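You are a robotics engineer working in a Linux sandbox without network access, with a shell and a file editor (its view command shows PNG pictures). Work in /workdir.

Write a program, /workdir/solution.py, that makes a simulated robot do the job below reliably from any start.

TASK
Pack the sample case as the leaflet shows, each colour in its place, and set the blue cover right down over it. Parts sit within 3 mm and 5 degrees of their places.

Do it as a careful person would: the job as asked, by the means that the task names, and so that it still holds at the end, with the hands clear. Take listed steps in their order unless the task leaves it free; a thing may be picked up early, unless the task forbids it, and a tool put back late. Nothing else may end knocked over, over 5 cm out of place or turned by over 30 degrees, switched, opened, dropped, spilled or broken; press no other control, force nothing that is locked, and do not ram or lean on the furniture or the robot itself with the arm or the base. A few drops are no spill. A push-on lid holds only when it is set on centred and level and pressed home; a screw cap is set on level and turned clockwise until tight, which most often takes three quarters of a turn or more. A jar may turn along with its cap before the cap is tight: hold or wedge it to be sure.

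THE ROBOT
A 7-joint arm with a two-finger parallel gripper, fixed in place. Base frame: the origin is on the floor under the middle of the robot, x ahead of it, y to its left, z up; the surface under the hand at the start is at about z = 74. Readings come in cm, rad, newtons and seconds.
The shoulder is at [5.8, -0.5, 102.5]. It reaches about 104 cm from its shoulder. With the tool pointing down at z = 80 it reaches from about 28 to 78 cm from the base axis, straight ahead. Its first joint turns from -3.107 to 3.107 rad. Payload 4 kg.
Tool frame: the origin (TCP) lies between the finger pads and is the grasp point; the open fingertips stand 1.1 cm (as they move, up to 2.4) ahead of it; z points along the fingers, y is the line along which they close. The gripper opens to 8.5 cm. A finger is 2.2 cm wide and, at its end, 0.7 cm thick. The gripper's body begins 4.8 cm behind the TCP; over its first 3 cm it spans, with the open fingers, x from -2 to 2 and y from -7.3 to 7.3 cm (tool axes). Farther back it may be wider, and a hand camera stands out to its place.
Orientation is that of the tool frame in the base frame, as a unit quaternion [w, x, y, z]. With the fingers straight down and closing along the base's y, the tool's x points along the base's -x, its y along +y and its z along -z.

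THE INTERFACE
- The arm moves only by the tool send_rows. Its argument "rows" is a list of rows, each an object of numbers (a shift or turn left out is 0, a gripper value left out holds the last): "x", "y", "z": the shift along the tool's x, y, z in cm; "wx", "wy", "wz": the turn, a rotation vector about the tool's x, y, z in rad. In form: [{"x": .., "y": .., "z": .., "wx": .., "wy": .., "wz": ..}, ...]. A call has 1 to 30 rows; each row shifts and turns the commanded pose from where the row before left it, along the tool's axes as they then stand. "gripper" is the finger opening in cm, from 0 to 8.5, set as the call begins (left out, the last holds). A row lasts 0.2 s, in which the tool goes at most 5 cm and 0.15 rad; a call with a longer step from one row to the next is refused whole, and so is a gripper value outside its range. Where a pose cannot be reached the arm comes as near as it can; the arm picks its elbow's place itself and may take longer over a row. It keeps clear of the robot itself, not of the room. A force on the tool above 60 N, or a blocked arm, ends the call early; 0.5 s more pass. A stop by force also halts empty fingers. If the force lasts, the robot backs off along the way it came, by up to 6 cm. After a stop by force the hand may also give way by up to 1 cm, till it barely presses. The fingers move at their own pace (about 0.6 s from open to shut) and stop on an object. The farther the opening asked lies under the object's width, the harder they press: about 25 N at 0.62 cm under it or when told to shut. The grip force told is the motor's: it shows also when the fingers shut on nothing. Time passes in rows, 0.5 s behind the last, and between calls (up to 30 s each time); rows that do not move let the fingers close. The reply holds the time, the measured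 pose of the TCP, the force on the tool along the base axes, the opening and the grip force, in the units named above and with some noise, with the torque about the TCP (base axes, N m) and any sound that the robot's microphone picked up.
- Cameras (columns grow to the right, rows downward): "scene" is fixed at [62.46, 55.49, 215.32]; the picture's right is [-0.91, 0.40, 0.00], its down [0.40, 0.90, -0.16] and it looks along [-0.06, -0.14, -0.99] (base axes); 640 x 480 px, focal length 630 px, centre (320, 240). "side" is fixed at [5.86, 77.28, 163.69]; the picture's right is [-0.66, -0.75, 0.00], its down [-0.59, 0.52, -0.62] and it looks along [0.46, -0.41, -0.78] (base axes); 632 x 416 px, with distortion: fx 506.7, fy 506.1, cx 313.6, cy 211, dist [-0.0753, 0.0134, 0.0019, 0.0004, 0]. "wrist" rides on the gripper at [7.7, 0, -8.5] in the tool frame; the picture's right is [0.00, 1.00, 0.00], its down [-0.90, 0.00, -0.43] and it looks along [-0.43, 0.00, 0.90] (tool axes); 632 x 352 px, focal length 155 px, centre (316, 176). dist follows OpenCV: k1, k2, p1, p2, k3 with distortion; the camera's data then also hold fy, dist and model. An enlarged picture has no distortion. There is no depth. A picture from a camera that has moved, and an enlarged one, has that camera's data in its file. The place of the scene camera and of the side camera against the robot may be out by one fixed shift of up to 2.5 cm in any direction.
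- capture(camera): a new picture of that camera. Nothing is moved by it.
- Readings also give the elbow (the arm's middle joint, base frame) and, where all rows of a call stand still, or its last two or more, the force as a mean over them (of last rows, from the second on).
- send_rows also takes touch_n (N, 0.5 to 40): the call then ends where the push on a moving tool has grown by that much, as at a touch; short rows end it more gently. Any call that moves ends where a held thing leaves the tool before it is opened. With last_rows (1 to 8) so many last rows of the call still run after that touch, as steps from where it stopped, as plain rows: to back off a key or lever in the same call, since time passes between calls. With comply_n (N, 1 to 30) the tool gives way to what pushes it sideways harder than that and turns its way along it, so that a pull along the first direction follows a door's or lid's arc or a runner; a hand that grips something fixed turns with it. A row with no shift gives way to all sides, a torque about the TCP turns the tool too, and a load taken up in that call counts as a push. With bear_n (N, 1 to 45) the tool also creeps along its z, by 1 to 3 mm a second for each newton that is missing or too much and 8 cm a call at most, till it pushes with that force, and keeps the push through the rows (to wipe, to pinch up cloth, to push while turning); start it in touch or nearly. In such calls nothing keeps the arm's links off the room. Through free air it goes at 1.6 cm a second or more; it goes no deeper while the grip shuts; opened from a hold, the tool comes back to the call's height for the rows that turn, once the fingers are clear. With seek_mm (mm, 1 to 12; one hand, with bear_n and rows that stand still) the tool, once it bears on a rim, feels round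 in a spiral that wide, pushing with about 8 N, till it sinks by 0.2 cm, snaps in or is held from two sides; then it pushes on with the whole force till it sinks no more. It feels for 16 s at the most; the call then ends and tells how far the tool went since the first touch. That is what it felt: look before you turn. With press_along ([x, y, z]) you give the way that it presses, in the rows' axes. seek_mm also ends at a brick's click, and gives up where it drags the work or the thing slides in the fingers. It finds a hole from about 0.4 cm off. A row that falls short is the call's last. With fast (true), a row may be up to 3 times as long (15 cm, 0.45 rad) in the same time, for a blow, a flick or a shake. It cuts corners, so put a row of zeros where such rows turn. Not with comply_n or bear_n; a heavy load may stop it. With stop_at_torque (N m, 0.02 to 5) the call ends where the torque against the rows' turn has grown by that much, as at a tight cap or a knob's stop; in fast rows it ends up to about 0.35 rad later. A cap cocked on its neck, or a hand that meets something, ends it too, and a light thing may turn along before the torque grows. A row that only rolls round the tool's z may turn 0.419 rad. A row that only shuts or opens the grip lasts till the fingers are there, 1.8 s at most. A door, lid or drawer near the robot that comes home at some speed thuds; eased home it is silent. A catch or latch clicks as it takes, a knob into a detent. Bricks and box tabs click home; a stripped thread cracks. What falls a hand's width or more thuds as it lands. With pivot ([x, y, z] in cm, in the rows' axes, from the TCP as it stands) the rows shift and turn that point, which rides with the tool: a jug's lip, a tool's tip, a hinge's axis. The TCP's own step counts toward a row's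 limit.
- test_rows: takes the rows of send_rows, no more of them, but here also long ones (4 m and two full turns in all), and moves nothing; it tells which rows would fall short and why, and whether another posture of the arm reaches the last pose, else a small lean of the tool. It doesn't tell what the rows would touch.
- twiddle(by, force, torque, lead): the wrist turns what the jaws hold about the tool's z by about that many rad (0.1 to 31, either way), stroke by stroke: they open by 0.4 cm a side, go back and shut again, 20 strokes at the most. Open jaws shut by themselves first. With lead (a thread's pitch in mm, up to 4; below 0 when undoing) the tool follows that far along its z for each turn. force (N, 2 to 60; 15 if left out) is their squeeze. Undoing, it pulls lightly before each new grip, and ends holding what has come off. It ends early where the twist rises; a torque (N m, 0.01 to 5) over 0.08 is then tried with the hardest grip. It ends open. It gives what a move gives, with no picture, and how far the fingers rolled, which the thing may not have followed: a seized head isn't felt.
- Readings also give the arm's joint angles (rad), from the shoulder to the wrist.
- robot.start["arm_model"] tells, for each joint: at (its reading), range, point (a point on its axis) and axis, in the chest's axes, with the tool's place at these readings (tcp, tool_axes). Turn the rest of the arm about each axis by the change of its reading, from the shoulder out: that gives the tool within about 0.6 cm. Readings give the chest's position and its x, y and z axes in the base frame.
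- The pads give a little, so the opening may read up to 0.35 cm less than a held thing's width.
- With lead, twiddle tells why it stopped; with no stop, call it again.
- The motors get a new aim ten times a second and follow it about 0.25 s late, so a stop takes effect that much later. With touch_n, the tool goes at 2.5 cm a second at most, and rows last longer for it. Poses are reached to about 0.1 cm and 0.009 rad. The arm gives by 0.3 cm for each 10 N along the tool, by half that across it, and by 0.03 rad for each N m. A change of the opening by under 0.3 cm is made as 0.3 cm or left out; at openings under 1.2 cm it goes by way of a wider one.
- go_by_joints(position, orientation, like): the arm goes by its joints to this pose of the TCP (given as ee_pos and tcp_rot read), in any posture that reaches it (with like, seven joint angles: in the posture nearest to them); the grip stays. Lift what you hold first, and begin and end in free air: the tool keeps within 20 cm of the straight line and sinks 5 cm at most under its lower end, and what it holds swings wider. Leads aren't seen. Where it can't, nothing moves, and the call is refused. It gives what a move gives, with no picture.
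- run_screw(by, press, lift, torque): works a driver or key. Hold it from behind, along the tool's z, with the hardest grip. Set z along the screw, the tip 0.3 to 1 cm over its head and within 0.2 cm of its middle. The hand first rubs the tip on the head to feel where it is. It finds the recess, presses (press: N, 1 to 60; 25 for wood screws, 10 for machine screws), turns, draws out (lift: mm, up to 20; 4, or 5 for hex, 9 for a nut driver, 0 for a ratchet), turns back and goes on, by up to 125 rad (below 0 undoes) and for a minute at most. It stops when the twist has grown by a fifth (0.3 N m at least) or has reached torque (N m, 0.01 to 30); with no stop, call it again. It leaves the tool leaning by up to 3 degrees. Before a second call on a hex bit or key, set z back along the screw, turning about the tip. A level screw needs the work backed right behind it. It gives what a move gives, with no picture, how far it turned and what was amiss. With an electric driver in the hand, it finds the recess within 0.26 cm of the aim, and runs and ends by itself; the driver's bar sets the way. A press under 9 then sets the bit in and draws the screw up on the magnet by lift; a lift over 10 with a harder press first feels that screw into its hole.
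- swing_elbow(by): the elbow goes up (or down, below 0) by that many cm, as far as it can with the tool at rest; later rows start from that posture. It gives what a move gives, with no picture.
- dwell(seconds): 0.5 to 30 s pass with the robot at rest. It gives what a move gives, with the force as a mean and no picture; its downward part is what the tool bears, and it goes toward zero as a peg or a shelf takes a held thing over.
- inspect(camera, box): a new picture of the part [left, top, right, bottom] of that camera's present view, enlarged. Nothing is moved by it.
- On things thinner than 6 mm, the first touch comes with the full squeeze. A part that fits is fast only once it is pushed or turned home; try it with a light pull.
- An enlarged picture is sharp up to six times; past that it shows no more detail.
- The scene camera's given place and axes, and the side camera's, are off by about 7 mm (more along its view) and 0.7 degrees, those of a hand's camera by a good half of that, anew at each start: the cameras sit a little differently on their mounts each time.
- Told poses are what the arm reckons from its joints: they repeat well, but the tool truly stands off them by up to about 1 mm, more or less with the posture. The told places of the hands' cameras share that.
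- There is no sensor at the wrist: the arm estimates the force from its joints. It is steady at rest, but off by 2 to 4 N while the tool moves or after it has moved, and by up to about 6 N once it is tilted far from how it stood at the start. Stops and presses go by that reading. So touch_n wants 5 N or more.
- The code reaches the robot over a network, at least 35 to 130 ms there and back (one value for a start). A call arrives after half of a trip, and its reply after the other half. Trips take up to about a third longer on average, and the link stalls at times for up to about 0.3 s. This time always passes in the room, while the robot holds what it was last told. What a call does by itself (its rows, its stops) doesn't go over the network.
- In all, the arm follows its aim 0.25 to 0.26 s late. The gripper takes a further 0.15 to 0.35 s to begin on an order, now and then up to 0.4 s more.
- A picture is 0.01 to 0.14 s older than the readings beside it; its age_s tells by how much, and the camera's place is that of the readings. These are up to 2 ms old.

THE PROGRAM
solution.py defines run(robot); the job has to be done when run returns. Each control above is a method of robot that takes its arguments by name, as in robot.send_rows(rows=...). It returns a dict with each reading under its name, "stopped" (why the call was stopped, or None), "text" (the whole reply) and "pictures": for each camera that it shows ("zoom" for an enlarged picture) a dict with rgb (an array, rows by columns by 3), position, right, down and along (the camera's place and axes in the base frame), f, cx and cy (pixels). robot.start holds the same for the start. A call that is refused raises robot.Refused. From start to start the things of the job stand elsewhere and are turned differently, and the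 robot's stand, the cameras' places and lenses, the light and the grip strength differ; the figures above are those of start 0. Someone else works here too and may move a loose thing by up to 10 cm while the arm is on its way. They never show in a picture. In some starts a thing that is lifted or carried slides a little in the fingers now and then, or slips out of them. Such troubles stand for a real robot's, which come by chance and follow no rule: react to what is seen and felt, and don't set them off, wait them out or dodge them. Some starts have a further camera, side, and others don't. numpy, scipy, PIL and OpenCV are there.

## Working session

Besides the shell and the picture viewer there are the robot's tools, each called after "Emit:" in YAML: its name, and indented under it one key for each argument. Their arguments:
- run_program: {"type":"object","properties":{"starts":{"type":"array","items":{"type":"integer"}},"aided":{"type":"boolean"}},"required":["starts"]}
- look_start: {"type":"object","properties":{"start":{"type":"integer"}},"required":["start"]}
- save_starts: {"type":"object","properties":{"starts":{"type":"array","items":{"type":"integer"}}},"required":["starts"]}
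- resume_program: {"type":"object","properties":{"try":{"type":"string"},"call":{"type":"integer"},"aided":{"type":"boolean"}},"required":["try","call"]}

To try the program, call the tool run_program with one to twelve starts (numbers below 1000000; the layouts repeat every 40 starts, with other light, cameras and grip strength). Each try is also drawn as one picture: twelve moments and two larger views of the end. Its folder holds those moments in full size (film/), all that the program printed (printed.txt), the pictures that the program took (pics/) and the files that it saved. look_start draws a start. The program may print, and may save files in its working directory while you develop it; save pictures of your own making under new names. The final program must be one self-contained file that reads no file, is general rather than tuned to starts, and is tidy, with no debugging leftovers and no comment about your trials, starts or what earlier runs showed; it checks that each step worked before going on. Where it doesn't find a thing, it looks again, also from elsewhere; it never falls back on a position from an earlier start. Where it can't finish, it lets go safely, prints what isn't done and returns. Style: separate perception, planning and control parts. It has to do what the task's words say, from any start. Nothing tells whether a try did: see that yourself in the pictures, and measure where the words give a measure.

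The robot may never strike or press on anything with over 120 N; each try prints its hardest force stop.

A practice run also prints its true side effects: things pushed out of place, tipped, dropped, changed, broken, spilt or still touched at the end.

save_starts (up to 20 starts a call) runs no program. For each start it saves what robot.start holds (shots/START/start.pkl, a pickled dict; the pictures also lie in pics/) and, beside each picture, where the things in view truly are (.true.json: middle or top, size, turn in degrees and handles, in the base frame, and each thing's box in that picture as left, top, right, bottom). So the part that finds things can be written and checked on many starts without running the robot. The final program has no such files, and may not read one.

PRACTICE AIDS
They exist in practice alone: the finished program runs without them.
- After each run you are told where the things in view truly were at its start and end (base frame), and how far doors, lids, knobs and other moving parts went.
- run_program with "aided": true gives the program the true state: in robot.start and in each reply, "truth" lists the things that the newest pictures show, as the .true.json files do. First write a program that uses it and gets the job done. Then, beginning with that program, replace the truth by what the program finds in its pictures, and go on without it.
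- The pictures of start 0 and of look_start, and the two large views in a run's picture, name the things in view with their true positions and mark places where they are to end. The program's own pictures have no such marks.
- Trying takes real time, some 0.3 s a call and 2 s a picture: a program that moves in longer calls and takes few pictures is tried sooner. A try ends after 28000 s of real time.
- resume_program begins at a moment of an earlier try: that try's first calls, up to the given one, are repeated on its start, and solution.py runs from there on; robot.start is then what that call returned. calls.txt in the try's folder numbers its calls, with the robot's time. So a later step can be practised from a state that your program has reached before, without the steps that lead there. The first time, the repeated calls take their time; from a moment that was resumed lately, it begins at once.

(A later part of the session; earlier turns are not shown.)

```bash
cd /workdir && cat src/h_job.py
```

```text
class Pilot:
    """Takes the hand, and the thing it holds, about the table and clear of everything."""

    def __init__(self, hand, scene):
        self.hand, self.arm, self.scene = hand, hand.arm, scene
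        self.held, self.grasp = None, None

    def held_frame(self):
        return self.hand.frame @ inverse(self.grasp.hand)

    def _skin(self):
        skin = hand_skin(self.hand.opening)
        if self.held:
            load = place(inverse(self.grasp.hand), skin_of(self.held.shape.solids, 2.0))
            skin = np.vstack([skin, load])
        return skin

    def floor(self):
        """The height above which the hand and its load pass over everything but the leaflet."""
        tops = [self.scene.table + (7.0 if self.held is self.scene.cover else 9.2)]
        tops += [corners_of([solid])[:, 2].max()
                 for solid in self.scene.solids(self.scene.leaflet, self.held)]
        return max(tops) + 1.5

    def _headroom(self, frame, skin):
        """The cover is given a wide berth: it may have been shifted since it was last seen."""
        scene = self.scene
        berth = [replace(solid, half=solid.half + (10, 10, 0)) for solid in scene.cover.solids()]
        return headroom(place(frame, skin), scene.solids(scene.leaflet, self.held) + berth,
                        scene.table)

    def over(self, frame):
        """The frame, raised to the height for moving about. A part is carried low."""
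        if self.held in self.scene.parts:
            return raised(frame, max(0.0, -self._headroom(frame, self._skin())))
        return aloft(frame, self._skin(), self.floor())

    def rise(self, top=None):
        top = self.over(self.hand.aim) if top is None else top
        if top[2, 3] > self.hand.aim[2, 3] + 0.1:
            self.hand.follow(eased(self.hand.aim, top))

    def _ways(self, target):
        """Lists of frames that lead from above the hand to above target, best first."""
        skin, floor = self._skin(), self.floor()
        start, end = (aloft(frame, skin, floor) for frame in (self.hand.aim, target))
        for route in islice(routes(self.arm, start, end, skin, self.scene.solids(self.held),
                                   floor), 5):
            frames = [start, *route]
            if self.held in self.scene.parts:
                heights = np.array([frame[2, 3] - self._headroom(frame, skin) for frame in frames])
                heights[[0, -1]] = np.maximum(heights[[0, -1]], [self.hand.aim[2, 3], target[2, 3]])
                low = skimming(frames, heights)
                shells = np.array([place(frame, skin) for frame in low])
                if self.arm.follows(low) and clearance(shells, self.scene.leaflet.solids()) > 1.0:
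                    yield low
            yield frames

    def _sweep(self, target):
        for top, *frames in self._ways(target):
            if self.hand.can_follow([top, *frames]):
                self.rise(top)
                self.hand.follow(frames + line(frames[-1], target, 2.0))
                return True
        return False

    def _swing(self, target):
        """Go well up and then by the joints, which may change the arm's posture."""
        hand, arm, lookout = self.hand, self.arm, self.scene.table + LOOKOUT

        def stops_over(frame):
            return [arm.drawn_in(raised(frame, lift * max(0.0, lookout - frame[2, 3])), 62)
                    for lift in (1.0, 0.7, 0.4)]

        self.rise(aloft(hand.aim, self._skin(), self.floor()))
        for stop in stops_over(hand.aim):
            if hand.can_follow(line(hand.aim, stop, 2.0)):
                hand.go(stop)
                break
        for stop in sorted(stops_over(target), key=lambda stop: arm.ease(stop) < 0):
            if hand.swing_to(stop):
                hand.go(aloft(target, self._skin(), self.floor()))
                if hand.aim[2, 3] > target[2, 3] + 0.3:
                    hand.go(target)
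                return True
        return False

    def travel(self, target):
        """Go up, and over everything, to the place above target."""
        target = self.over(target)
        if np.abs(target - self.hand.aim).max() < 0.01:
            return
        in_posture = self.held or self.hand.elbow_up()
        ways = (self._sweep, self._swing) if in_posture else (self._swing, self._sweep)
        if not any(way(target) for way in ways):
            raise Trouble("the arm finds no way")

    def look_at(self, points, distance, facing=UP, spin=np.pi):
        """Bring the hand camera in front of the points and take a picture of them."""
        for scale in (1.0, 1.3, 1.7):
            for frame in viewpoints(self.arm, points, scale * distance, self.scene.solids(self.held),
                                    self.floor() + 1.0, facing, spin):
                self.travel(frame)
                return self.hand.picture(points)
        raise Trouble("there is no place to look from")


# =============================================================================
# The job
# =============================================================================


class Scout:
    """Goes and looks: keeps the scene up to date."""
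    # Radius, azimuth from the middle of the work area and tilt (degrees) of the places to look from.
    SURVEY = [(40, 17, 0), (40, -38, 0), (62, -38, -22), (62, -9, -22), (62, 20, -22)]
    WIDER = [(62, -9, -45), (62, 48, -22), (42, 62, 0), (50, 5, 0), (50, -22, 0), (62, 20, -45),
             (62, -38, -45), (62, -66, -22), (42, -80, 0)]

    def __init__(self, pilot, overhead):
        self.pilot, self.hand, self.arm, self.scene = pilot, pilot.hand, pilot.arm, pilot.scene
        eye, along = np.array(overhead["position"]), np.array(overhead["along"])
        self.azimuth = self.arm.polar(eye + along * (NOMINAL_TABLE - eye[2]) / along[2])[1]
        self.sides = cycle((0.9, 1.8, 1.3))     # close looks come from other sides each time

    def _view_from(self, radius, offset, tilt):
        azimuth = self.azimuth + np.radians(offset)
        self.pilot.travel(pose(self.arm.point(radius, azimuth, self.scene.table + LOOKOUT),
                               hand_axes(azimuth + np.pi, np.radians(tilt))))
        return self.hand.picture(box=self.hand.window)

    def survey(self):
        """Find all things, and on the way find out how the hand camera really sits."""
        scene, wider = self.scene, list(self.WIDER)
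        views = [self._view_from(*stop) for stop in self.SURVEY]

        def find(things, slack):
            missing = scene.search_all(views, things, slack)
            while missing and wider:
                views.append(self._view_from(*wider.pop(0)))
                missing = scene.search_all(views[-1:], missing, slack)

        find([scene.leaflet, scene.case, scene.cover, scene.rack], 0.7)
        if scene.case.frame is None or scene.leaflet.frame is None:
            raise Trouble("the case or the leaflet was not found")
        self._calibrate(views)
        for view in views:
            view.correct(self.hand.mount_error)
        for thing in (scene.leaflet, scene.cover, scene.rack):
            if thing.frame is not None:
                scene.search(views, thing, corners_of(thing.solids()).mean(0), 14.0)
        find([scene.cover, scene.rack, *scene.parts], 0.05)
        scene.area = ConvexHull(corners_of(scene.solids())[:, :2]).equations

    def _calibrate(self, survey_views):
        case, views = self.scene.case, []
        for side, spin in ((1.2, 4.4), (-1.2, 1.9), (np.pi, np.pi), (0.0, 1.0), (2.4, 5.2)):
            azimuth = self.arm.polar(case.frame[:3, 3])[1] + np.pi + side
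            facing = unit(UP + 0.55 * heading(azimuth))
            views.append(self.pilot.look_at(corners_of(case.solids()), 27.0, facing, spin))
            before = case.frame
            if not self.scene.search(views[-1:], case, case.frame[:3, 3], 3.0, 0.7):
                self.find_again(case, 0.7)
            if np.linalg.norm(case.frame[:2, 3] - before[:2, 3]) > 2.0:
                views, survey_views = views[-1:], []
        found = calibrate(views + survey_views, self.scene)
        if found is None:
            raise Trouble("the hand camera could not be calibrated")
        self.hand.mount_error, case.frame = found
        self.scene.table = case.frame[2, 3]

    def read_leaflet(self):
        for distance, rise, spin in ((36, 0.4, np.pi), (30, 0.0, 2.4), (42, 0.9, 3.9)):
            sheet = self.scene.leaflet.frame @ SHEET_ON_EASEL
            views = [self.pilot.look_at(place(sheet, rectangle((40, 21), (0, -2, 0))), distance,
                                        unit(sheet[:3, 2] + rise * UP), spin)]
            for size, middle in (((26, 6), (4, 5.5, 0)), ((12, 8), (-13, -8, 0))):
                views.append(self.hand.picture(place(sheet, rectangle(size, middle))))
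            if self.scene.read_leaflet(views):
                return
            self.scene.search(views[:1], self.scene.leaflet, sheet[:3, 3], 25.0)
        raise Trouble("the leaflet could not be read")

    def _wide_views(self, thing):
        """Views round the place where the thing was last known, then of the whole table."""
        if thing.frame is not None:
            last = np.r_[corners_of(thing.solids()).mean(0)[:2], self.scene.table]
            for distance, spin in ((30, np.pi), (42, 1.7), (42, 4.6)):
                yield self.pilot.look_at(last + 0.45 * distance * spokes(8), distance, UP, spin)
        for stop in self.SURVEY + self.WIDER:
            yield self._view_from(*stop)

    def _look_closely(self, thing, point):
        size = 18.0 if thing is self.scene.cover else 7.5
        azimuth, side = self.arm.polar(point)[1] + np.pi, next(self.sides)
        views = [self.pilot.look_at(point + size * spokes(8), 15 + size,
                                    unit(UP + slant * heading(azimuth + way)), np.pi + 0.9 * way)
                 for way, slant in ((0, 0), (side, 0.6), (-side, 0.6))]
        return self.scene.search_fallen(views, thing, point)

    def find_again(self, thing, slack=0.05):
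        """Search till the thing is found. One that can be carried may lie anywhere and anyhow."""
        scene, checked = self.scene, []
        thing.lost = True
        for view in self._wide_views(thing):
            if thing.kind not in SIZES:
                if scene.search([view], thing, slack=slack):
                    return
                continue
            points = [point + UP for point in scene.suspects(view, thing)
                      if self.arm.polar(point)[0] < 92][:2]
            if thing.frame is not None:
                x, y, z = place(thing.frame, thing.middle)
                points.insert(0, np.array([x, y, min(z, scene.table + 4.5)]))
            for point in points:
                if all(np.linalg.norm(point - other) > 4.0 for other in checked):
                    checked.append(point)
                    if self._look_closely(thing, point):
                        return
        raise Trouble(f"the {thing} was not found")

    def check_bulky(self):
        """See that the cover and the case, which can get in the hand's way, are where they were."""
        scene = self.scene
        for thing in (scene.cover, scene.case):
            if not (scene.cover.lost or scene.cover_off_table()):
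                corners = corners_of(thing.solids())
                view = self.pilot.look_at(np.vstack([corners + 7 * way for way in spokes(4)]), 34.0)
                thing.lost = not (scene.confirm(view, thing)
                                  or scene.search([view], thing, corners.mean(0), 14.0, sure=0.65))

    def check_round(self, thing, middle):
        """From above the thing, see that it and its loose neighbours are where they were."""
        scene = self.scene
        view = self.hand.picture(middle + (16 if thing is scene.cover else 9) * spokes(8))
        moved = [other for other in (scene.case, scene.cover, *scene.parts)
                 if other is not thing and not other.lost and not other.packed
                 and clearance(middle, other.solids()) < 10
                 and scene.share_in_view(view, other) > 0.6 and not scene.confirm(view, other)]
        if not scene.confirm(view, thing):
            moved.append(thing)
        for other in moved:
            other.lost = not scene.search([view], other, other.frame[:3, 3], 14.0, sure=0.65)
        if moved:
            raise Trouble(f"the {moved[0]} has moved")

    def check_packed(self, things):
        """Look at the case from both ends, and more closely at what is not seen in its place."""
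        scene, case, views = self.scene, self.scene.case, []
        for side in (-1, 1):
            facing = unit(UP + 0.5 * side * case.frame[:3, 0] - 0.3 * case.frame[:3, 1])
            views.append(self.pilot.look_at(corners_of(case.solids() + things[-1].solids()),
                                            30.0, facing))
        if scene.cover not in things and not any([scene.confirm(view, case) for view in views]):
            case.lost = True
            raise Trouble("the case has moved")
        for thing in things:
            if not scene.seated(views, thing):
                thing.packed, thing.lost = False, True
                found = self._look_closely(thing, place(thing.frame, thing.middle))
                thing.packed = bool(found) and scene.is_home(thing, thing.frame)


class Handler:
    """Picks things up and sets them down."""

    def __init__(self, pilot, planner, scout):
        self.pilot, self.planner, self.scout = pilot, planner, scout
        self.hand, self.scene = pilot.hand, pilot.scene
        self.leeway = LIFTED

    def _holds(self):
        width = self.pilot.grasp.width
        return abs(self.hand.opening - width + 0.1) < min(0.45, width / 2)

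    def _see_hold(self, *also):
        """Picture the held thing and the points. Tells the view, and whether the hold is sound."""
        pilot, thing = self.pilot, self.pilot.held
        thing.frame = pilot.held_frame()
        view = self.hand.picture(np.vstack([corners_of(thing.solids()), *also]))
        result, self.leeway = self.scene.in_hand(view, thing, pilot.grasp, self.leeway), LIFTED
        sound = self._holds() and result.support > 0.35
        if sound:
            thing.frame = result.frame
            pilot.grasp = replace(pilot.grasp, hand=inverse(result.frame) @ view.hand)
        return view, sound

    def _check_hold(self, *also):
        view, sound = self._see_hold(*also)
        if not sound:
            raise Trouble(f"the {self.pilot.held} is not held as it should be")
        return view

    def take(self, thing, grasp, frame):
        """Pick a thing up. frame is the one of its equivalent frames that the grasp is meant for."""
        hand, pilot = self.hand, self.pilot
        thing.frame = frame
        pilot.rise()
        hand.grip(grasp.approach)
        pilot.travel(frame @ grasp.hand)
        self.scout.check_round(thing, place(frame, grasp.contact))
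        target = thing.frame @ grasp.hand
        above = aloft(target, finger_skin(grasp.approach),
                      corners_of(thing.solids())[:, 2].max() + 0.8)
        hand.go(raised(target, hand.aim[2, 3] - target[2, 3]))
        if hand.feel(above, 12, 0.5) or hand.feel(target, 10, 0.3):
            if hand.frame[2, 3] > target[2, 3] + 0.25:
                self.planner.failed.append(target)
                raise Trouble(f"the fingers met something on their way to the {thing}")
            hand.go(raised(hand.frame, 0.3))
        hand.grip(0.0)
        hold = centred(inverse(hand.frame) @ thing.frame, grasp)
        pilot.held, pilot.grasp = thing, replace(grasp, hand=inverse(hold))
        if not self._holds():
            self.planner.failed.append(target)
            self.let_go()
            raise Trouble(f"the fingers missed the {thing}")

    def let_go(self):
        pilot = self.pilot
        pilot.held.frame, pilot.held = pilot.held_frame(), None
        self.hand.grip(min(max(pilot.grasp.release, self.hand.opening + 0.4), 8.5))
        pilot.rise()

    def stance(self, frames):
        """Of the frames for the held thing, the one that suits the hand best."""
        pilot = self.pilot
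        _, frame = self.planner.best_stance(pilot.held, pilot.grasp, frames, TIGHT - 0.2)
        if frame is None:
            raise Trouble(f"the {pilot.held} cannot be set down as it is held")
        return frame

    def _approach(self, holder, seat):
        """Bring the held thing over its seat, with the holder freshly seen. Tells the way to sit."""
        pilot, scene, thing = self.pilot, self.scene, self.pilot.held
        for _ in range(4):
            goal = self.stance(equivalents(thing.kind, holder.frame @ seat))
            stop, before = pilot.over(goal @ pilot.grasp.hand), holder.frame
            pilot.travel(self.planner.vantage(thing, pilot.grasp, holder, stop))
            view = self._check_hold(corners_of(holder.solids()))
            if not (scene.confirm(view, holder)
                    or scene.search([view], holder, holder.frame[:3, 3], 14.0)):
                holder.lost = True
                if thing is scene.cover:
                    raise Trouble("the case is not to be seen past the cover")
                self.scout.find_again(holder)
            seat = inverse(before) @ goal
            target = pilot.over(holder.frame @ seat @ pilot.grasp.hand)
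            if np.abs(target - stop).max() < 0.4:
                pilot.travel(target)
                return seat
        raise Trouble(f"the {thing} could not be brought over its place")

    def _lower_into(self, holder, seat, depth, search_mm):
        """Lower the held thing by depth into its seat. Tells whether it went in."""
        hand, pilot, scene = self.hand, self.pilot, self.scene

        def target(height):
            return raised(holder.frame @ seat, height) @ pilot.grasp.hand

        def gap():
            return pilot.held_frame()[2, 3] - (holder.frame @ seat)[2, 3]

        if not hand.feel(target(depth + 0.6), 12, 0.5):
            view = self._check_hold(place(holder.frame @ seat, 5.0 * spokes(8) + depth * UP))
            if pilot.held is not scene.cover and not scene.refine(view, holder):
                return False
            hand.go(target(depth + 0.35))
            hand.feel(target(-1.5), 8, 0.11)
            if gap() > SEATED:
                hand.seek(8, search_mm)
        if 0.35 < gap() - depth < 1.5:      # it stands on the rim, so it hangs lower than was seen
            frame = raised(pilot.held_frame(), depth - gap())
            pilot.grasp, self.leeway = replace(pilot.grasp, hand=inverse(frame) @ hand.frame), GAUGED
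        return gap() < min(SUNK, depth - 0.4)

    def insert(self, holder, seat, depth):
        """Set the held thing into its seat, which is given in the holder's frame, and let go."""
        thing = self.pilot.held
        for search_mm in (2, 3, 4):
            seat = self._approach(holder, seat)
            if self._lower_into(holder, seat, depth, search_mm):
                self.let_go()
                thing.frame = holder.frame @ seat
                return
        raise Trouble(f"the {thing} would not go into its place")

    def set_down(self, goal):
        """Stand the held thing on the table."""
        self.pilot.travel(goal @ self.pilot.grasp.hand)
        self._see_hold()
        self.put_down(goal @ self.pilot.grasp.hand)

    def put_down(self, target):
        """Lower the hand toward target till the held thing stands on something, and let go."""
        hand = self.hand
        spare = place(target, hand_skin(hand.opening))[:, 2].min() - self.scene.table - 0.3
        if not hand.feel(raised(target, 1.0), 10, 0.4):
            hand.feel(raised(target, -max(0.3, spare)), 7, 0.1)
        self.let_go()

    def free_hand(self, into_rack=True):
        """Get rid of what is held: a card goes back into the rack, anything else onto the table."""
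        pilot, thing = self.pilot, self.pilot.held
        self.hand.wait(1.0)
        if self.hand.opening < min(0.45, pilot.grasp.width / 2):
            thing.lost = True
            self.let_go()
        elif into_rack and thing.kind == "card" and not self.scene.rack.lost:
            self.insert(self.scene.rack, self.scene.free_rack_seat(), RACK[2] - RACK_FLOOR)
        else:
            self.set_down(self.planner.parking(thing, pilot.grasp, pilot.held_frame()))
            thing.lost = True

    def straighten(self, card):
        """Put the fingertips on a card that leans in its slot, and draw it upright."""
        hand, target = self.hand, self.planner.fingertips_on(card)
        self.pilot.rise()
        hand.grip(0.0)
        self.pilot.travel(target)
        if hand.feel(raised(target, 0.5), 10, 0.5) or not hand.feel(raised(target, -0.6), 6, 0.1):
            raise Trouble(f"the top of the {card} was not where it was seen")
        pressed = raised(hand.aim, -0.1)
        drawn = pose(-1.2 * SIZES["card"][2] * card.frame[:3, 2] * (1, 1, 0)) @ pressed
        hand.follow([pressed, *line(pressed, drawn, 0.1)])
        self.pilot.rise()


class Job:
    """Does what is due, step by step, till the case is packed and covered."""
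    PATIENCE = 24       # steps in a row that may pass without one more thing being packed
    SETBACKS = 6        # steps in a row that may fail
    NUDGES = 8          # how often cards may be righted

    def __init__(self, robot):
        self.scene, self.hand = Scene(), Hand(robot, Arm(robot.start))
        self.planner, self.pilot = Planner(self.hand.arm, self.scene), Pilot(self.hand, self.scene)
        self.scout = Scout(self.pilot, robot.start["pictures"]["scene"])
        self.handler = Handler(self.pilot, self.planner, self.scout)
        self.failures = (Trouble, robot.Refused)
        self.setbacks, self.in_doubt, self.nudges = 0, False, 0

    def _move(self, thing, direct=True):
        """Bring a thing to its place in the case, or to a spot from where it can be taken there."""
        scene, handler = self.scene, self.handler
        move = self.planner.next_move(thing, direct)
        if move is None:
            thing.lost = True
            raise Trouble(f"the {thing} cannot be grasped where it seems to be")
        grasp, frame, stopover = move
        handler.take(thing, grasp, frame)
        if stopover is not None:
            handler.set_down(handler.stance(equivalents(thing.kind, stopover, True)))
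            return
        handler.insert(scene.case, thing.seat_in_case(), PEG[2] if thing.kind == "reel" else BLOCK[2])
        thing.packed = True
        if thing is not scene.cover:
            view = self.hand.picture(corners_of(scene.case.solids() + thing.solids()))
            if scene.confirm(view, scene.case) and scene.seated([view], thing):
                return
        self.scout.check_packed([thing])

    def _step(self):
        scene, scout, cover = self.scene, self.scout, self.scene.cover
        lost = [thing for thing in (scene.case, cover, *scene.parts) if thing.lost]
        if scene.area is None:
            scout.survey()
        elif any(part.seat is None for part in scene.parts):
            scout.read_leaflet()
        elif self.pilot.held:
            self.handler.free_hand(into_rack=self.setbacks < 2)
        elif lost:
            scout.find_again(lost[0])
        elif self.in_doubt:
            self.in_doubt = False
            scout.check_bulky()
        elif scene.cover_off_table():
            self._move(cover, direct=False)
        elif not all(part.packed for part in scene.parts):
            self._move(scene.still_to_pack()[0])
        elif self._ready_for_cover():
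            self._move(cover)

    def _ready_for_cover(self):
        """Check all parts once more, and right the cards that lean."""
        self.scout.check_packed(self.scene.parts)
        leaning = self.scene.leaning_cards()[:max(0, self.NUDGES - self.nudges)]
        for card in leaning:
            self.nudges += 1
            self.handler.straighten(card)
        return not leaning and all(part.packed for part in self.scene.parts)

    def _attempt(self, step):
        try:
            step()
            self.setbacks = 0
        except self.failures as failure:
            print(f"Setback: {failure}.")
            self.setbacks, self.in_doubt = self.setbacks + 1, True

    def work(self):
        fewest, idle = len(self.scene.still_to_pack()), 0
        while fewest and idle < self.PATIENCE and self.setbacks < self.SETBACKS:
            self._attempt(self._step)
            left = len(self.scene.still_to_pack())
            fewest, idle = min(fewest, left), 0 if left < fewest else idle + 1

    def withdraw(self):
        """Set down whatever is still held, and take the open hand up and away."""
        pilot, hand = self.pilot, self.hand
        if pilot.held:
            self._attempt(self.handler.free_hand)
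        if pilot.held:
            drop = corners_of(pilot.held.shape.solids) @ pilot.held_frame()[2, :3]
            lowest = pilot.held_frame()[2, 3] + drop.min()
            self._attempt(lambda: self.handler.put_down(raised(hand.aim, self.scene.table - lowest)))
        if not pilot.held:
            self._attempt(pilot.rise)
            self._attempt(lambda: hand.grip(8.5))


def run(robot):
    job = Job(robot)
    try:
        job.work()
    finally:
        job.withdraw()
        left = job.scene.still_to_pack()
        print(f"Not in place: {', '.join(map(str, left))}." if left
              else "The case is packed and covered.")
```

```bash
cd /workdir && ls runs/022_start510 runs/022_start510/film; tail -60 runs/022_start510/printed.txt | cut -c1-220
```

```text
runs/022_start510:
calls.txt
film
film.png
pics
pics.pkl
printed.txt
solution.py
trace.txt

runs/022_start510/film:
00_0s.png
01_38s.png
02_67s.png
03_99s.png
04_130s.png
05_164s.png
06_209s.png
07_266s.png
08_331s.png
09_412s.png
10_511s.png
11_628s.png
The case is packed and covered.
```

```bash
cd /workdir && tail -70 runs/022_start510/trace.txt | cut -c1-240; echo; tail -40 runs/022_start510/calls.txt | cut -c1-200
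```

```text
  seated purple bobbin True sup 0.74 view 0.66 col 0.91 [ 0.005 -0.04  -0.077  0.004 -0.006  0.   ] truth-err [0.043 0.01  0.081] tilt 0
  seated teal card True sup 0.48 view 0.77 col 0.79 [ 0.023 -0.032 -0.088 -0.063 -0.002 -0.01 ] truth-err [ 0.002 -0.018  0.099] tilt 4
  seated brown card True sup 0.68 view 0.70 col 0.88 [-0.001 -0.081 -0.123 -0.02  -0.004 -0.012] truth-err [ 0.031 -0.019  0.06 ] tilt 0
  seated pink card True sup 0.57 view 0.78 col 0.65 [-0.058 -0.103 -0.193 -0.016 -0.003 -0.007] truth-err [-0.045  0.074  0.004] tilt 0
  seated cream card True sup 0.72 view 0.62 col 0.60 [-0.009  0.073 -0.031  0.011 -0.005 -0.003] truth-err [ 0.035 -0.009  0.157] tilt 0
  seated red reel True sup 0.88 view 0.79 col 0.98 [-0.057 -0.01  -0.081 -0.002 -0.001  0.   ] truth-err [ 0.006 -0.046  0.093] tilt 0
  seated green reel True sup 0.90 view 0.81 col 0.94 [-0.052  0.012 -0.04  -0.004 -0.003 -0.   ] truth-err [ 0.041 -0.012  0.142] tilt 0
STRAIGHTEN teal card
    #315 t542.2 rows 1 {'gripper': 0.0} at [68.12  4.38 92.69] err [-0.057 -0.002  0.065  0.001 -0.002 -0.003] F [ 1.8 -1.4  1.8] w 0.0 
    #317 t544.5 rows 8  at [ 67.78   4.45 108.14] err [-0.071  0.091  0.05  -0.001 -0.001 -0.001] F [ 0.4 -1.   1.5] w 0.0 
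    swing True [ 59.986  26.363 108.119] [0.447, 0.768, -0.028, 0.604, 0.024, 1.77, 1.794]
    #319 t551.1 rows 12  at [60.02 26.34 85.71] err [ 0.077 -0.057  0.029 -0.002 -0.001 -0.003] F [ 0.1 -2.1  2.6] w 0.0 
    #320 t552.5 rows 4 {'touch_n': 10} at [59.96 26.32 83.7 ] err [ 0.017 -0.077 -0.087 -0.002 -0.001 -0.003] F [-1.1 -1.1  2.8] w 0.0 
    #321 t555.6 rows 11 {'touch_n': 6} at [60.04 26.37 83.22] err [ 0.097 -0.027  0.533  0.001 -0.003 -0.003] F [ 0.1 -3.   2. ] w 0.0 stopped in row 11: the force on the tool changed by as much as was ask
    #322 t557.4 rows 6  at [59.63 26.07 83.25] err [ 0.013 -0.027  0.129  0.001 -0.     0.001] F [ 0.3 -2.1  4.4] w 0.0 
    #323 t559.0 rows 5  at [59.63 26.06 85.67] err [ 0.008 -0.026 -0.012  0.    -0.     0.003] F [ 0.  -1.4  1.2] w 0.0 
CHECK_PACKED
    #325 t564.3 rows 22  at [51.71 19.15 92.56] err [ 0.041 -0.06  -0.042  0.008 -0.001 -0.002] F [ 1.1 -1.2  2. ] w 0.0 
  picture 66 zoom 2.3
    #328 t567.6 rows 8  at [ 51.65  19.26 107.94] err [-0.055  0.064 -0.147  0.002 -0.001  0.002] F [ 0.4 -0.9  1.4] w 0.0 
    swing True [ 67.836   4.361 108.091] [-0.18, 0.887, -0.01, 0.499, -0.524, 1.843, 1.67]
    #330 t576.3 rows 8  at [68.25  4.41 92.56] err [ 0.055  0.025 -0.04  -0.     0.    -0.004] F [0.  0.4 3.1] w 0.0 
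  picture 67 zoom 2.2
  confirm case  sup 0.86 view 0.99 col 0.83 [ 0.004 -0.023 -0.045 -0.     0.    -0.001] truth-err [ 0.064 -0.029  0.132] tilt 0
  confirm case  sup 0.86 view 0.99 col 0.80 [-0.026  0.016  0.026 -0.    -0.     0.002] truth-err [0.059 0.002 0.158] tilt 0
  seated red bobbin True sup 0.65 view 0.70 col 0.95 [ 0.033 -0.011 -0.065 -0.011  0.002  0.   ] truth-err [-0.023 -0.037  0.084] tilt 0
  seated orange bobbin True sup 0.64 view 0.70 col 0.94 [ 0.017 -0.032 -0.079  0.001 -0.003  0.   ] truth-err [0.006 0.032 0.062] tilt 0
  seated yellow bobbin True sup 0.47 view 0.71 col 0.84 [ 0.026 -0.031 -0.025 -0.005 -0.005  0.   ] truth-err [-0.01  -0.03   0.129] tilt 0
  seated green bobbin True sup 0.70 view 0.70 col 0.85 [ 0.037 -0.026 -0.088 -0.004  0.004  0.   ] truth-err [0.002 0.024 0.057] tilt 0
  seated blue bobbin True sup 0.54 view 0.61 col 0.91 [ 0.035  0.005  0.023 -0.01   0.004  0.   ] truth-err [ 0.004 -0.016  0.18 ] tilt 0
  seated purple bobbin True sup 0.71 view 0.65 col 0.88 [ 0.013 -0.043 -0.061  0.006 -0.006  0.   ] truth-err [0.024 0.015 0.076] tilt 0
  seated teal card True sup 0.47 view 0.77 col 0.72 [ 0.036 -0.006 -0.066 -0.046 -0.002 -0.011] truth-err [-0.026 -0.032  0.106] tilt 3
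  seated brown card True sup 0.59 view 0.76 col 0.89 [ 0.023 -0.092 -0.096 -0.02  -0.003 -0.013] truth-err [ 0.02  -0.035  0.068] tilt 0
  seated pink card True sup 0.54 view 0.76 col 0.50 [-0.036 -0.081 -0.198 -0.013 -0.001 -0.007] truth-err [-0.037  0.07  -0.017] tilt 0
  seated cream card True sup 0.72 view 0.62 col 0.48 [ 0.021  0.055  0.005  0.01  -0.005 -0.006] truth-err [ 0.025 -0.031  0.175] tilt 0
  seated red reel True sup 0.89 view 0.80 col 0.98 [-0.051 -0.018 -0.07  -0.002 -0.001  0.   ] truth-err [-0.011 -0.041  0.086] tilt 0
  seated green reel True sup 0.89 view 0.81 col 0.94 [-0.038  0.006 -0.019 -0.004 -0.003 -0.   ] truth-err [ 0.028 -0.013  0.145] tilt 0
PLAN cover cost 1.95 (array([90, -40, 0])) [0.   0.   8.45] w7.0 0.1s
TAKE cover
    #332 t582.3 rows 1 {'gripper': 8.5} at [68.18  4.44 92.57] err [ 0.023  0.035 -0.024  0.     0.002 -0.   ] F [-0.1  0.4  2.8] w 8.51 
    #334 t587.5 rows 22  at [72.99 56.01 85.07] err [-0.05   0.06  -0.116  0.002 -0.003  0.003] F [ 1.1 -3.7  1.8] w 8.51 
  picture 68 zoom 1.2
  confirm cover  sup 0.90 view 0.70 col 0.93 [-0.03  -0.011  0.002  0.    -0.    -0.001] truth-err [ 0.08  -0.069  0.024] tilt 0
    #336 t588.4 rows 1  at [73.1  55.9  85.09] err [ 0.039 -0.03  -0.13  -0.002  0.002  0.004] F [ 2.  -1.7  1.7] w 8.51 
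    #337 t589.2 rows 1 {'touch_n': 12} at [73.13 55.88 85.52] err [ 0.069 -0.05  -0.038 -0.002  0.002  0.004] F [ 1.6 -1.8  1.6] w 8.51 
    #338 t591.5 rows 8 {'touch_n': 10} at [73.05 55.91 83.2 ] err [-0.011 -0.02  -0.055 -0.002  0.002  0.004] F [ 2.5 -2.6  2.1] w 8.51 
    #339 t593.1 rows 1 {'gripper': 0.0} at [73.07 55.9  83.21] err [ 0.013 -0.022 -0.023 -0.002 -0.001 -0.   ] F [ 1.4 -3.6  2.7] w 6.99 
INSERT case
    #341 t595.8 rows 9  at [73.05 55.95 91.72] err [-0.007  0.028 -0.063 -0.001  0.002  0.002] F [ 0.8 -2.2 -1.6] w 6.99 
    #342 t601.2 rows 24  at [49.86  5.14 91.79] err [-0.25   0.122 -0.018  0.002 -0.001 -0.004] F [ 0.7 -0.8 -1.1] w 6.99 
  picture 69 zoom 1.3
  in_hand cover sup 0.83 view 0.66 col 0.91 [ 0.048 -0.025  0.041 -0.001 -0.005 -0.002] truth-err [ 0.032 -0.048  0.087] tilt 0 0.1s
  confirm case  sup 0.86 view 0.73 col 0.56 [ 0.02   0.022  0.009 -0.     0.    -0.   ] truth-err [0.089 0.    0.167] tilt 0
    #345 t604.4 rows 10  at [67.05 22.06 91.76] err [-0.05   0.085 -0.006 -0.001  0.001 -0.003] F [ 1.6 -1.7 -2. ] w 6.99 
    #346 t607.9 rows 11 {'touch_n': 12} at [67.03 21.96 86.44] err [-0.07  -0.015 -0.072 -0.001  0.001 -0.003] F [ 1.  -1.5 -0.1] w 6.99 
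  picture 70 zoom 1.7
  in_hand cover sup 0.89 view 0.66 col 0.91 [ 0.002 -0.012  0.004  0.001  0.     0.   ] truth-err [ 0.027 -0.018  0.12 ] tilt 0 0.1s
    #348 t608.9 rows 1  at [67.03 21.93 86.27] err [-0.062 -0.021  0.014 -0.002  0.002 -0.004] F [ 1.  -1.5 -0.6] w 6.99 
    #349 t614.0 rows 30 {'touch_n': 8} at [67.03 21.89 84.6 ] err [-0.062 -0.061  1.594 -0.006 -0.003 -0.004] F [ 0.6 -1.6  2.6] w 6.99 stopped in row 22: the force on the tool changed by as much as was ask
LET_GO
    #350 t616.0 rows 1 {'gripper': 8.2} at [67.02 21.88 84.62] err [-0.059 -0.067  0.019 -0.008 -0.004 -0.005] F [ 2.3 -0.2  2.3] w 8.25 
    #351 t617.6 rows 5  at [66.99 21.82 86.65] err [-0.089 -0.127 -0.017  0.001 -0.001 -0.001] F [-0.1 -1.   1.2] w 8.25 
CHECK_PACKED
    #353 t622.2 rows 19  at [52.03 19.8  93.88] err [-0.042  0.009  0.011  0.001  0.003 -0.004] F [ 1.4 -1.7  2. ] w 8.25 
  picture 71 zoom 1.9
    #356 t626.4 rows 16  at [68.84  2.59 90.96] err [-0.038 -0.041  0.057  0.003 -0.007  0.003] F [ 0.8 -0.3  1. ] w 8.25 
  picture 72 zoom 2.0
  seated cover True sup 0.46 view 0.97 col 0.80 [ 0.047 -0.142  0.06  -0.002 -0.006 -0.002] truth-err [ 0.007 -0.096  0.028] tilt 1
    #358 t628.2 rows 1 {'gripper': 8.5} at [68.82  2.61 90.93] err [-0.033 -0.015  0.054 -0.001 -0.004 -0.001] F [ 0.7 -0.3  1. ] w 8.51 
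END real 659 cpu 64

319 551.1 s send_rows
320 552.5 s send_rows
321 555.6 s send_rows
322 557.4 s send_rows
323 559.0 s send_rows
324 559.2 s test_rows
325 564.3 s send_rows
326 564.4 s inspect
327 564.6 s test_rows
328 567.6 s send_rows
329 574.1 s go_by_joints
330 576.3 s send_rows
331 576.5 s inspect
332 582.3 s send_rows
333 582.5 s test_rows
334 587.5 s send_rows
335 587.6 s inspect
336 588.4 s send_rows
337 589.2 s send_rows
338 591.5 s send_rows
339 593.1 s send_rows
340 593.4 s test_rows
341 595.8 s send_rows
342 601.2 s send_rows
343 601.3 s inspect
344 601.8 s test_rows
345 604.4 s send_rows
346 607.9 s send_rows
347 608.0 s inspect
348 608.9 s send_rows
349 614.0 s send_rows
350 616.0 s send_rows
351 617.6 s send_rows
352 617.8 s test_rows
353 622.2 s send_rows
354 622.3 s inspect
355 622.5 s test_rows
356 626.4 s send_rows
357 626.5 s inspect
358 628.2 s send_rows
```

View /workdir/runs/022_start510/film.png

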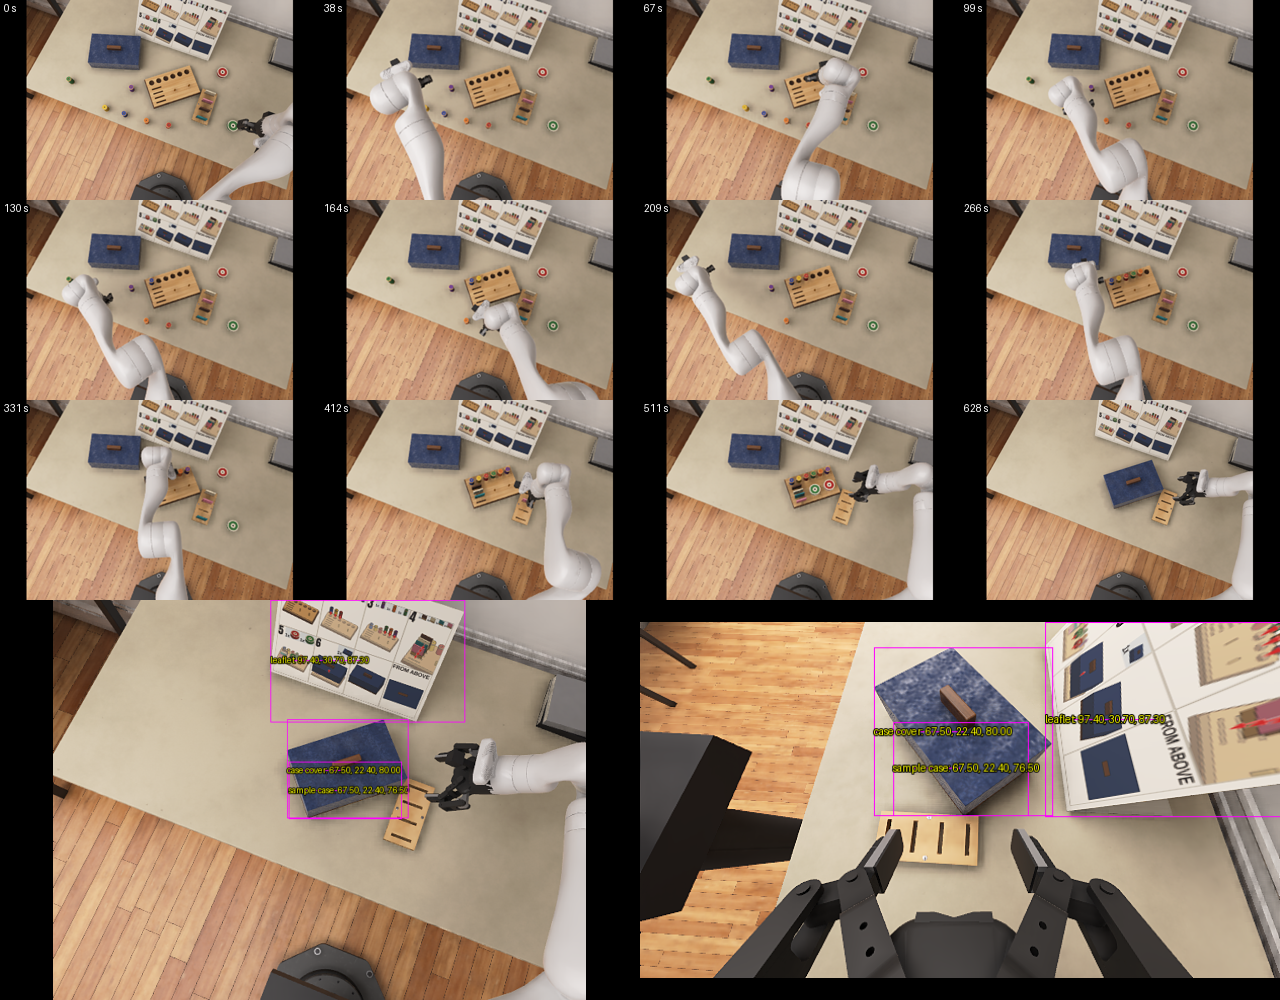

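```bash
cd /workdir && sed -n 1,175p src/d_scene.py
```

```text
# =============================================================================
# Perception: what is where
# =============================================================================

ON_ITS_SIDE = turn((np.pi / 2, 0, 0))
# How a thing may rest on a level face: its frame, and the turn after which it looks the same.
RESTS = {
    "case": [(np.eye(4), 2 * np.pi)], "leaflet": [(np.eye(4), 2 * np.pi)],
    "rack": [(np.eye(4), np.pi)], "cover": [(np.eye(4), np.pi)],
    "bobbin": [(np.eye(4), 0), (pose(SIZES["bobbin"][0] / 2 * UP, ON_ITS_SIDE), np.pi)],
    "reel": [(np.eye(4), 0), (pose(SIZES["reel"][0] / 2 * UP, ON_ITS_SIDE), np.pi)],
    "card": [(np.eye(4), np.pi), (pose(SIZES["card"][1] / 2 * UP, ON_ITS_SIDE), 2 * np.pi)]}
REACH = 124.0                                   # how far from the robot things are searched for
SURE = 0.4                                      # the merit from which a fit is believed
# How far a held thing is likely to be off, sideways and downward: as a rule, and after a touch.
LIFTED, GAUGED = (0.12, 0.4), (0.4, 0.05)
# The spreads of the fits of a held thing that is straight, or has swung round between the pads.
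STRAIGHT = (0.04, 0.05, 0.04, 0.01, 0.004, 0.01)
SWUNG = (0.4, 0.05, 0.4, 0.015, 0.15, 0.015)
# For the check of a packed thing: the spread of its fit, and how far from its place it may be.
SEAT_CHECKS = {
    "bobbin": ((0.05, 0.05, 0.15, 0.03, 0.03, 0.001), (0.3, 0.3, 0.35, 0.09, 0.09, 0.2)),
    "card": ((0.08, 0.08, 0.15, 0.04, 0.01, 0.02), (0.3, 0.3, 0.35, 0.13, 0.07, 0.09)),
    "reel": ((0.05, 0.05, 0.15, 0.01, 0.01, 0.001), (0.3, 0.3, 0.35, 0.07, 0.07, 0.2)),
    "cover": ((0.3, 0.3, 0.3, 0.02, 0.02, 0.03), (1.0, 1.0, 0.35, 0.03, 0.02, 0.08))}
# Ways of being stuck over a seat: the rise of the thing's middle, and its turns about x and y.
JAMS = [(0.7, 0, 0), (1.4, 0, 0), (0.5, 0, -0.2), (0.5, 0, 0.2), (0.8, 0, -0.4), (0.8, 0, 0.4),
        (0.7, -0.25, 0), (0.7, 0.25, 0)]


def equivalents(kind, frame, overturned=False):
    """The frames in which a thing looks just as it does in frame."""
    frames = [frame @ upright((0, 0, 0), yaw) for yaw in
              np.linspace(0, 2 * np.pi, 24 if kind in LABELS else 2, endpoint=False)]
    if overturned and kind in LABELS:
        frames += [f @ pose(SIZES[kind][2] * UP, np.diag([1.0, -1, -1])) for f in frames]
    return frames


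def best_order(colours, names):
    """The order of the names that suits the colours best, and its lead over the next best."""
    misses = {name: [-np.log(likeness(colour, name)) for colour in colours] for name in names}
    costs = sorted((sum(misses[name][i] for i, name in enumerate(order)), order)
                   for order in permutations(names))
    return costs[0][1], costs[1][0] - costs[0][0]


def attitudes(kind):
    """Turns that cover, coarsely, every way in which a thing may have come to rest."""
    most, leans, spins = {"card": (1.57, 80, 24), "cover": (0.6, 25, 64)}.get(kind, (1.57, 150, 1))
    rest, period = RESTS[kind][-1 if kind == "card" else 0]
    for k in range(leans):
        lean = np.arccos(1 - (1 - np.cos(most)) * k / (leans - 1))
        axes = turn(lean * heading(2.4 * k))
        for spin in np.arange(0, max(period, 0.01), 2 * np.pi / spins):
            yield pose(axes=axes @ turn(spin * UP) @ rest[:3, :3])


def crossing(first, second):
    """The point nearest to two lines, each given by two points, and the gap between them."""
    ways = np.array([first[1] - first[0], second[0] - second[1]])
    along = np.linalg.lstsq(ways.T, second[0] - first[0], rcond=None)[0]
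    ends = first[0] + along[0] * ways[0], second[0] - along[1] * ways[1]
    return (ends[0] + ends[1]) / 2, np.linalg.norm(ends[0] - ends[1])


def candidates(view, shape, rest, period, spots, step):
    """Scored poses of a shape that rests somewhere on a grid of spots."""
    resting = shape.moved(rest)
    shade, _, swatch = resting.swatches[0]
    hub = swatch[:, :3].mean(0)
    size = np.linalg.norm(resting.edges[:, :2] - hub[:2], axis=1).max()
    yaws = np.linspace(0, period, max(1, int(period * size / step / 1.6)), endpoint=False)
    frames = [upright((0, 0, 0), yaw) @ pose((-hub[0], -hub[1], 0)) @ rest for yaw in yaws]
    share = view.sample(view.likeness(shade), view.project(spots + hub[2] * UP))
    share = cv2.GaussianBlur(share, (0, 0), min(0.3 * size, 2.0) / step)
    count, labels = cv2.connectedComponents((share > 0.25).astype(np.uint8))
    patches = sorted(range(1, count), key=lambda label: -share[labels == label].max())
    return [entry for label in patches[:8]
            for entry in hunt(view, shape, frames, spots[labels == label], step, count=2)]


class Scene:
    """What is known of the things on the table."""

    def __init__(self):
        self.table = NOMINAL_TABLE
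        self.area = None                        # half planes round the part of the table in use
        self.leaflet, self.case = Thing("leaflet"), Thing("case")
        self.cover, self.rack = Thing("cover"), Thing("rack")
        self.parts = [Thing(kind, colour) for kind in PALETTE for colour in PALETTE[kind]]
        self.cards = [part for part in self.parts if part.kind == "card"]
        self.things = [self.leaflet, self.case, self.cover, self.rack, *self.parts]

    def solids(self, *left_out):
        left_out += tuple(part for part in self.parts if part.lost)
        return [solid for thing in self.things if thing not in left_out
                for solid in thing.solids()]

    def still_to_pack(self):
        """The things that are not in their places yet, in the leaflet's order."""
        parts = sorted(self.parts, key=lambda part: (list(PALETTE).index(part.kind), part.seat or 0))
        return [thing for thing in (*parts, self.cover) if not thing.packed]

    def cover_off_table(self):
        return place(self.cover.frame, self.cover.middle)[2] > self.table + self.cover.middle[2] + 0.4

    def leaning_cards(self):
        return [card for card in self.cards if card.packed and lean_of(card.frame) > 0.05]

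    def riders(self, thing):
        return [other for other in self.things if other.packed and thing is self.case]

    def covered_by(self, thing):
        return [part for part in self.parts if part.packed and thing is self.cover]

    def put(self, thing, frame):
        for rider in self.riders(thing):
            rider.frame = frame @ inverse(thing.frame) @ rider.frame
        thing.frame, thing.lost = frame, False

    def rack_seats(self):
        return [upright((x, 0, RACK_FLOOR), np.pi / 2) for x in RACK_SLOTS]

    def free_rack_seat(self):
        cards = [card.frame[:3, 3] for card in self.cards]
        return max(self.rack_seats(), key=lambda seat: np.linalg.norm(
            cards - (self.rack.frame @ seat)[:3, 3], axis=1).min())

    def _looks(self, thing):
        """The thing's shape with what it carries, and the solids of all else."""
        shape, riders = thing.shape, self.riders(thing)
        for rider in riders:
            shape += rider.shape.moved(inverse(thing.frame) @ rider.frame)
        if thing is self.rack and all(card.frame is None for card in self.cards):
            for seat in self.rack_seats():
                shape += shape_of("card").moved(seat)
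        return shape, self.solids(thing, *riders)

    def _named(self, view, thing, frame):
        """Whether the thing's colour suits what is seen at frame better than its fellows'."""
        if not thing.colour:
            return True
        placed, hiding = thing.shape.moved(frame), [*self.solids(thing), *view.screens]
        points = view.shown(placed.swatches[0][2], placed, hiding)
        points = points[view.frames(points)]
        if not len(points):
            return False
        colour = view.colour_at(points)
        return max(PALETTE[thing.kind], key=lambda name: likeness(colour, name)) == thing.colour

    def _fit_resting(self, views, thing, frame, reach, slack):
        shape, others = self._looks(thing)
        middle = place(frame, shape.solids[0].frame[:3, 3])
        return fit(views, shape, frame, (1, 1, slack, 0.02 * slack, 0.02 * slack, 0.2), others,
                   reach, pose(middle))

    def _sightings(self, views, thing, near, radius):
        """What looks like the thing resting on the table, best first: score, frame and view."""
        shape, _ = self._looks(thing)
        ticks = np.arange(-radius, radius, thing.grain)
        middle = (0, 0) if near is None else near[:2]
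        spots = np.dstack([*np.meshgrid(middle[0] + ticks, middle[1] + ticks),
                           np.full((len(ticks),) * 2, self.table)])
        found = []
        for view in views:
            shown = view.frames(spots[::8, ::8], -40) & (
                np.linalg.norm(spots[::8, ::8] - view.eye, axis=2) < 90)
            if shown.any():
                rows, columns = (slice(max(0, 8 * k.min() - 8), 8 * k.max() + 8)
                                 for k in np.nonzero(shown))
                found += [(score, frame, view) for rest, period in RESTS[thing.kind]
                          for score, frame in candidates(view, shape, rest, period,
                                                         spots[rows, columns], thing.grain)]
        return sorted(found, key=lambda entry: -entry[0])
```

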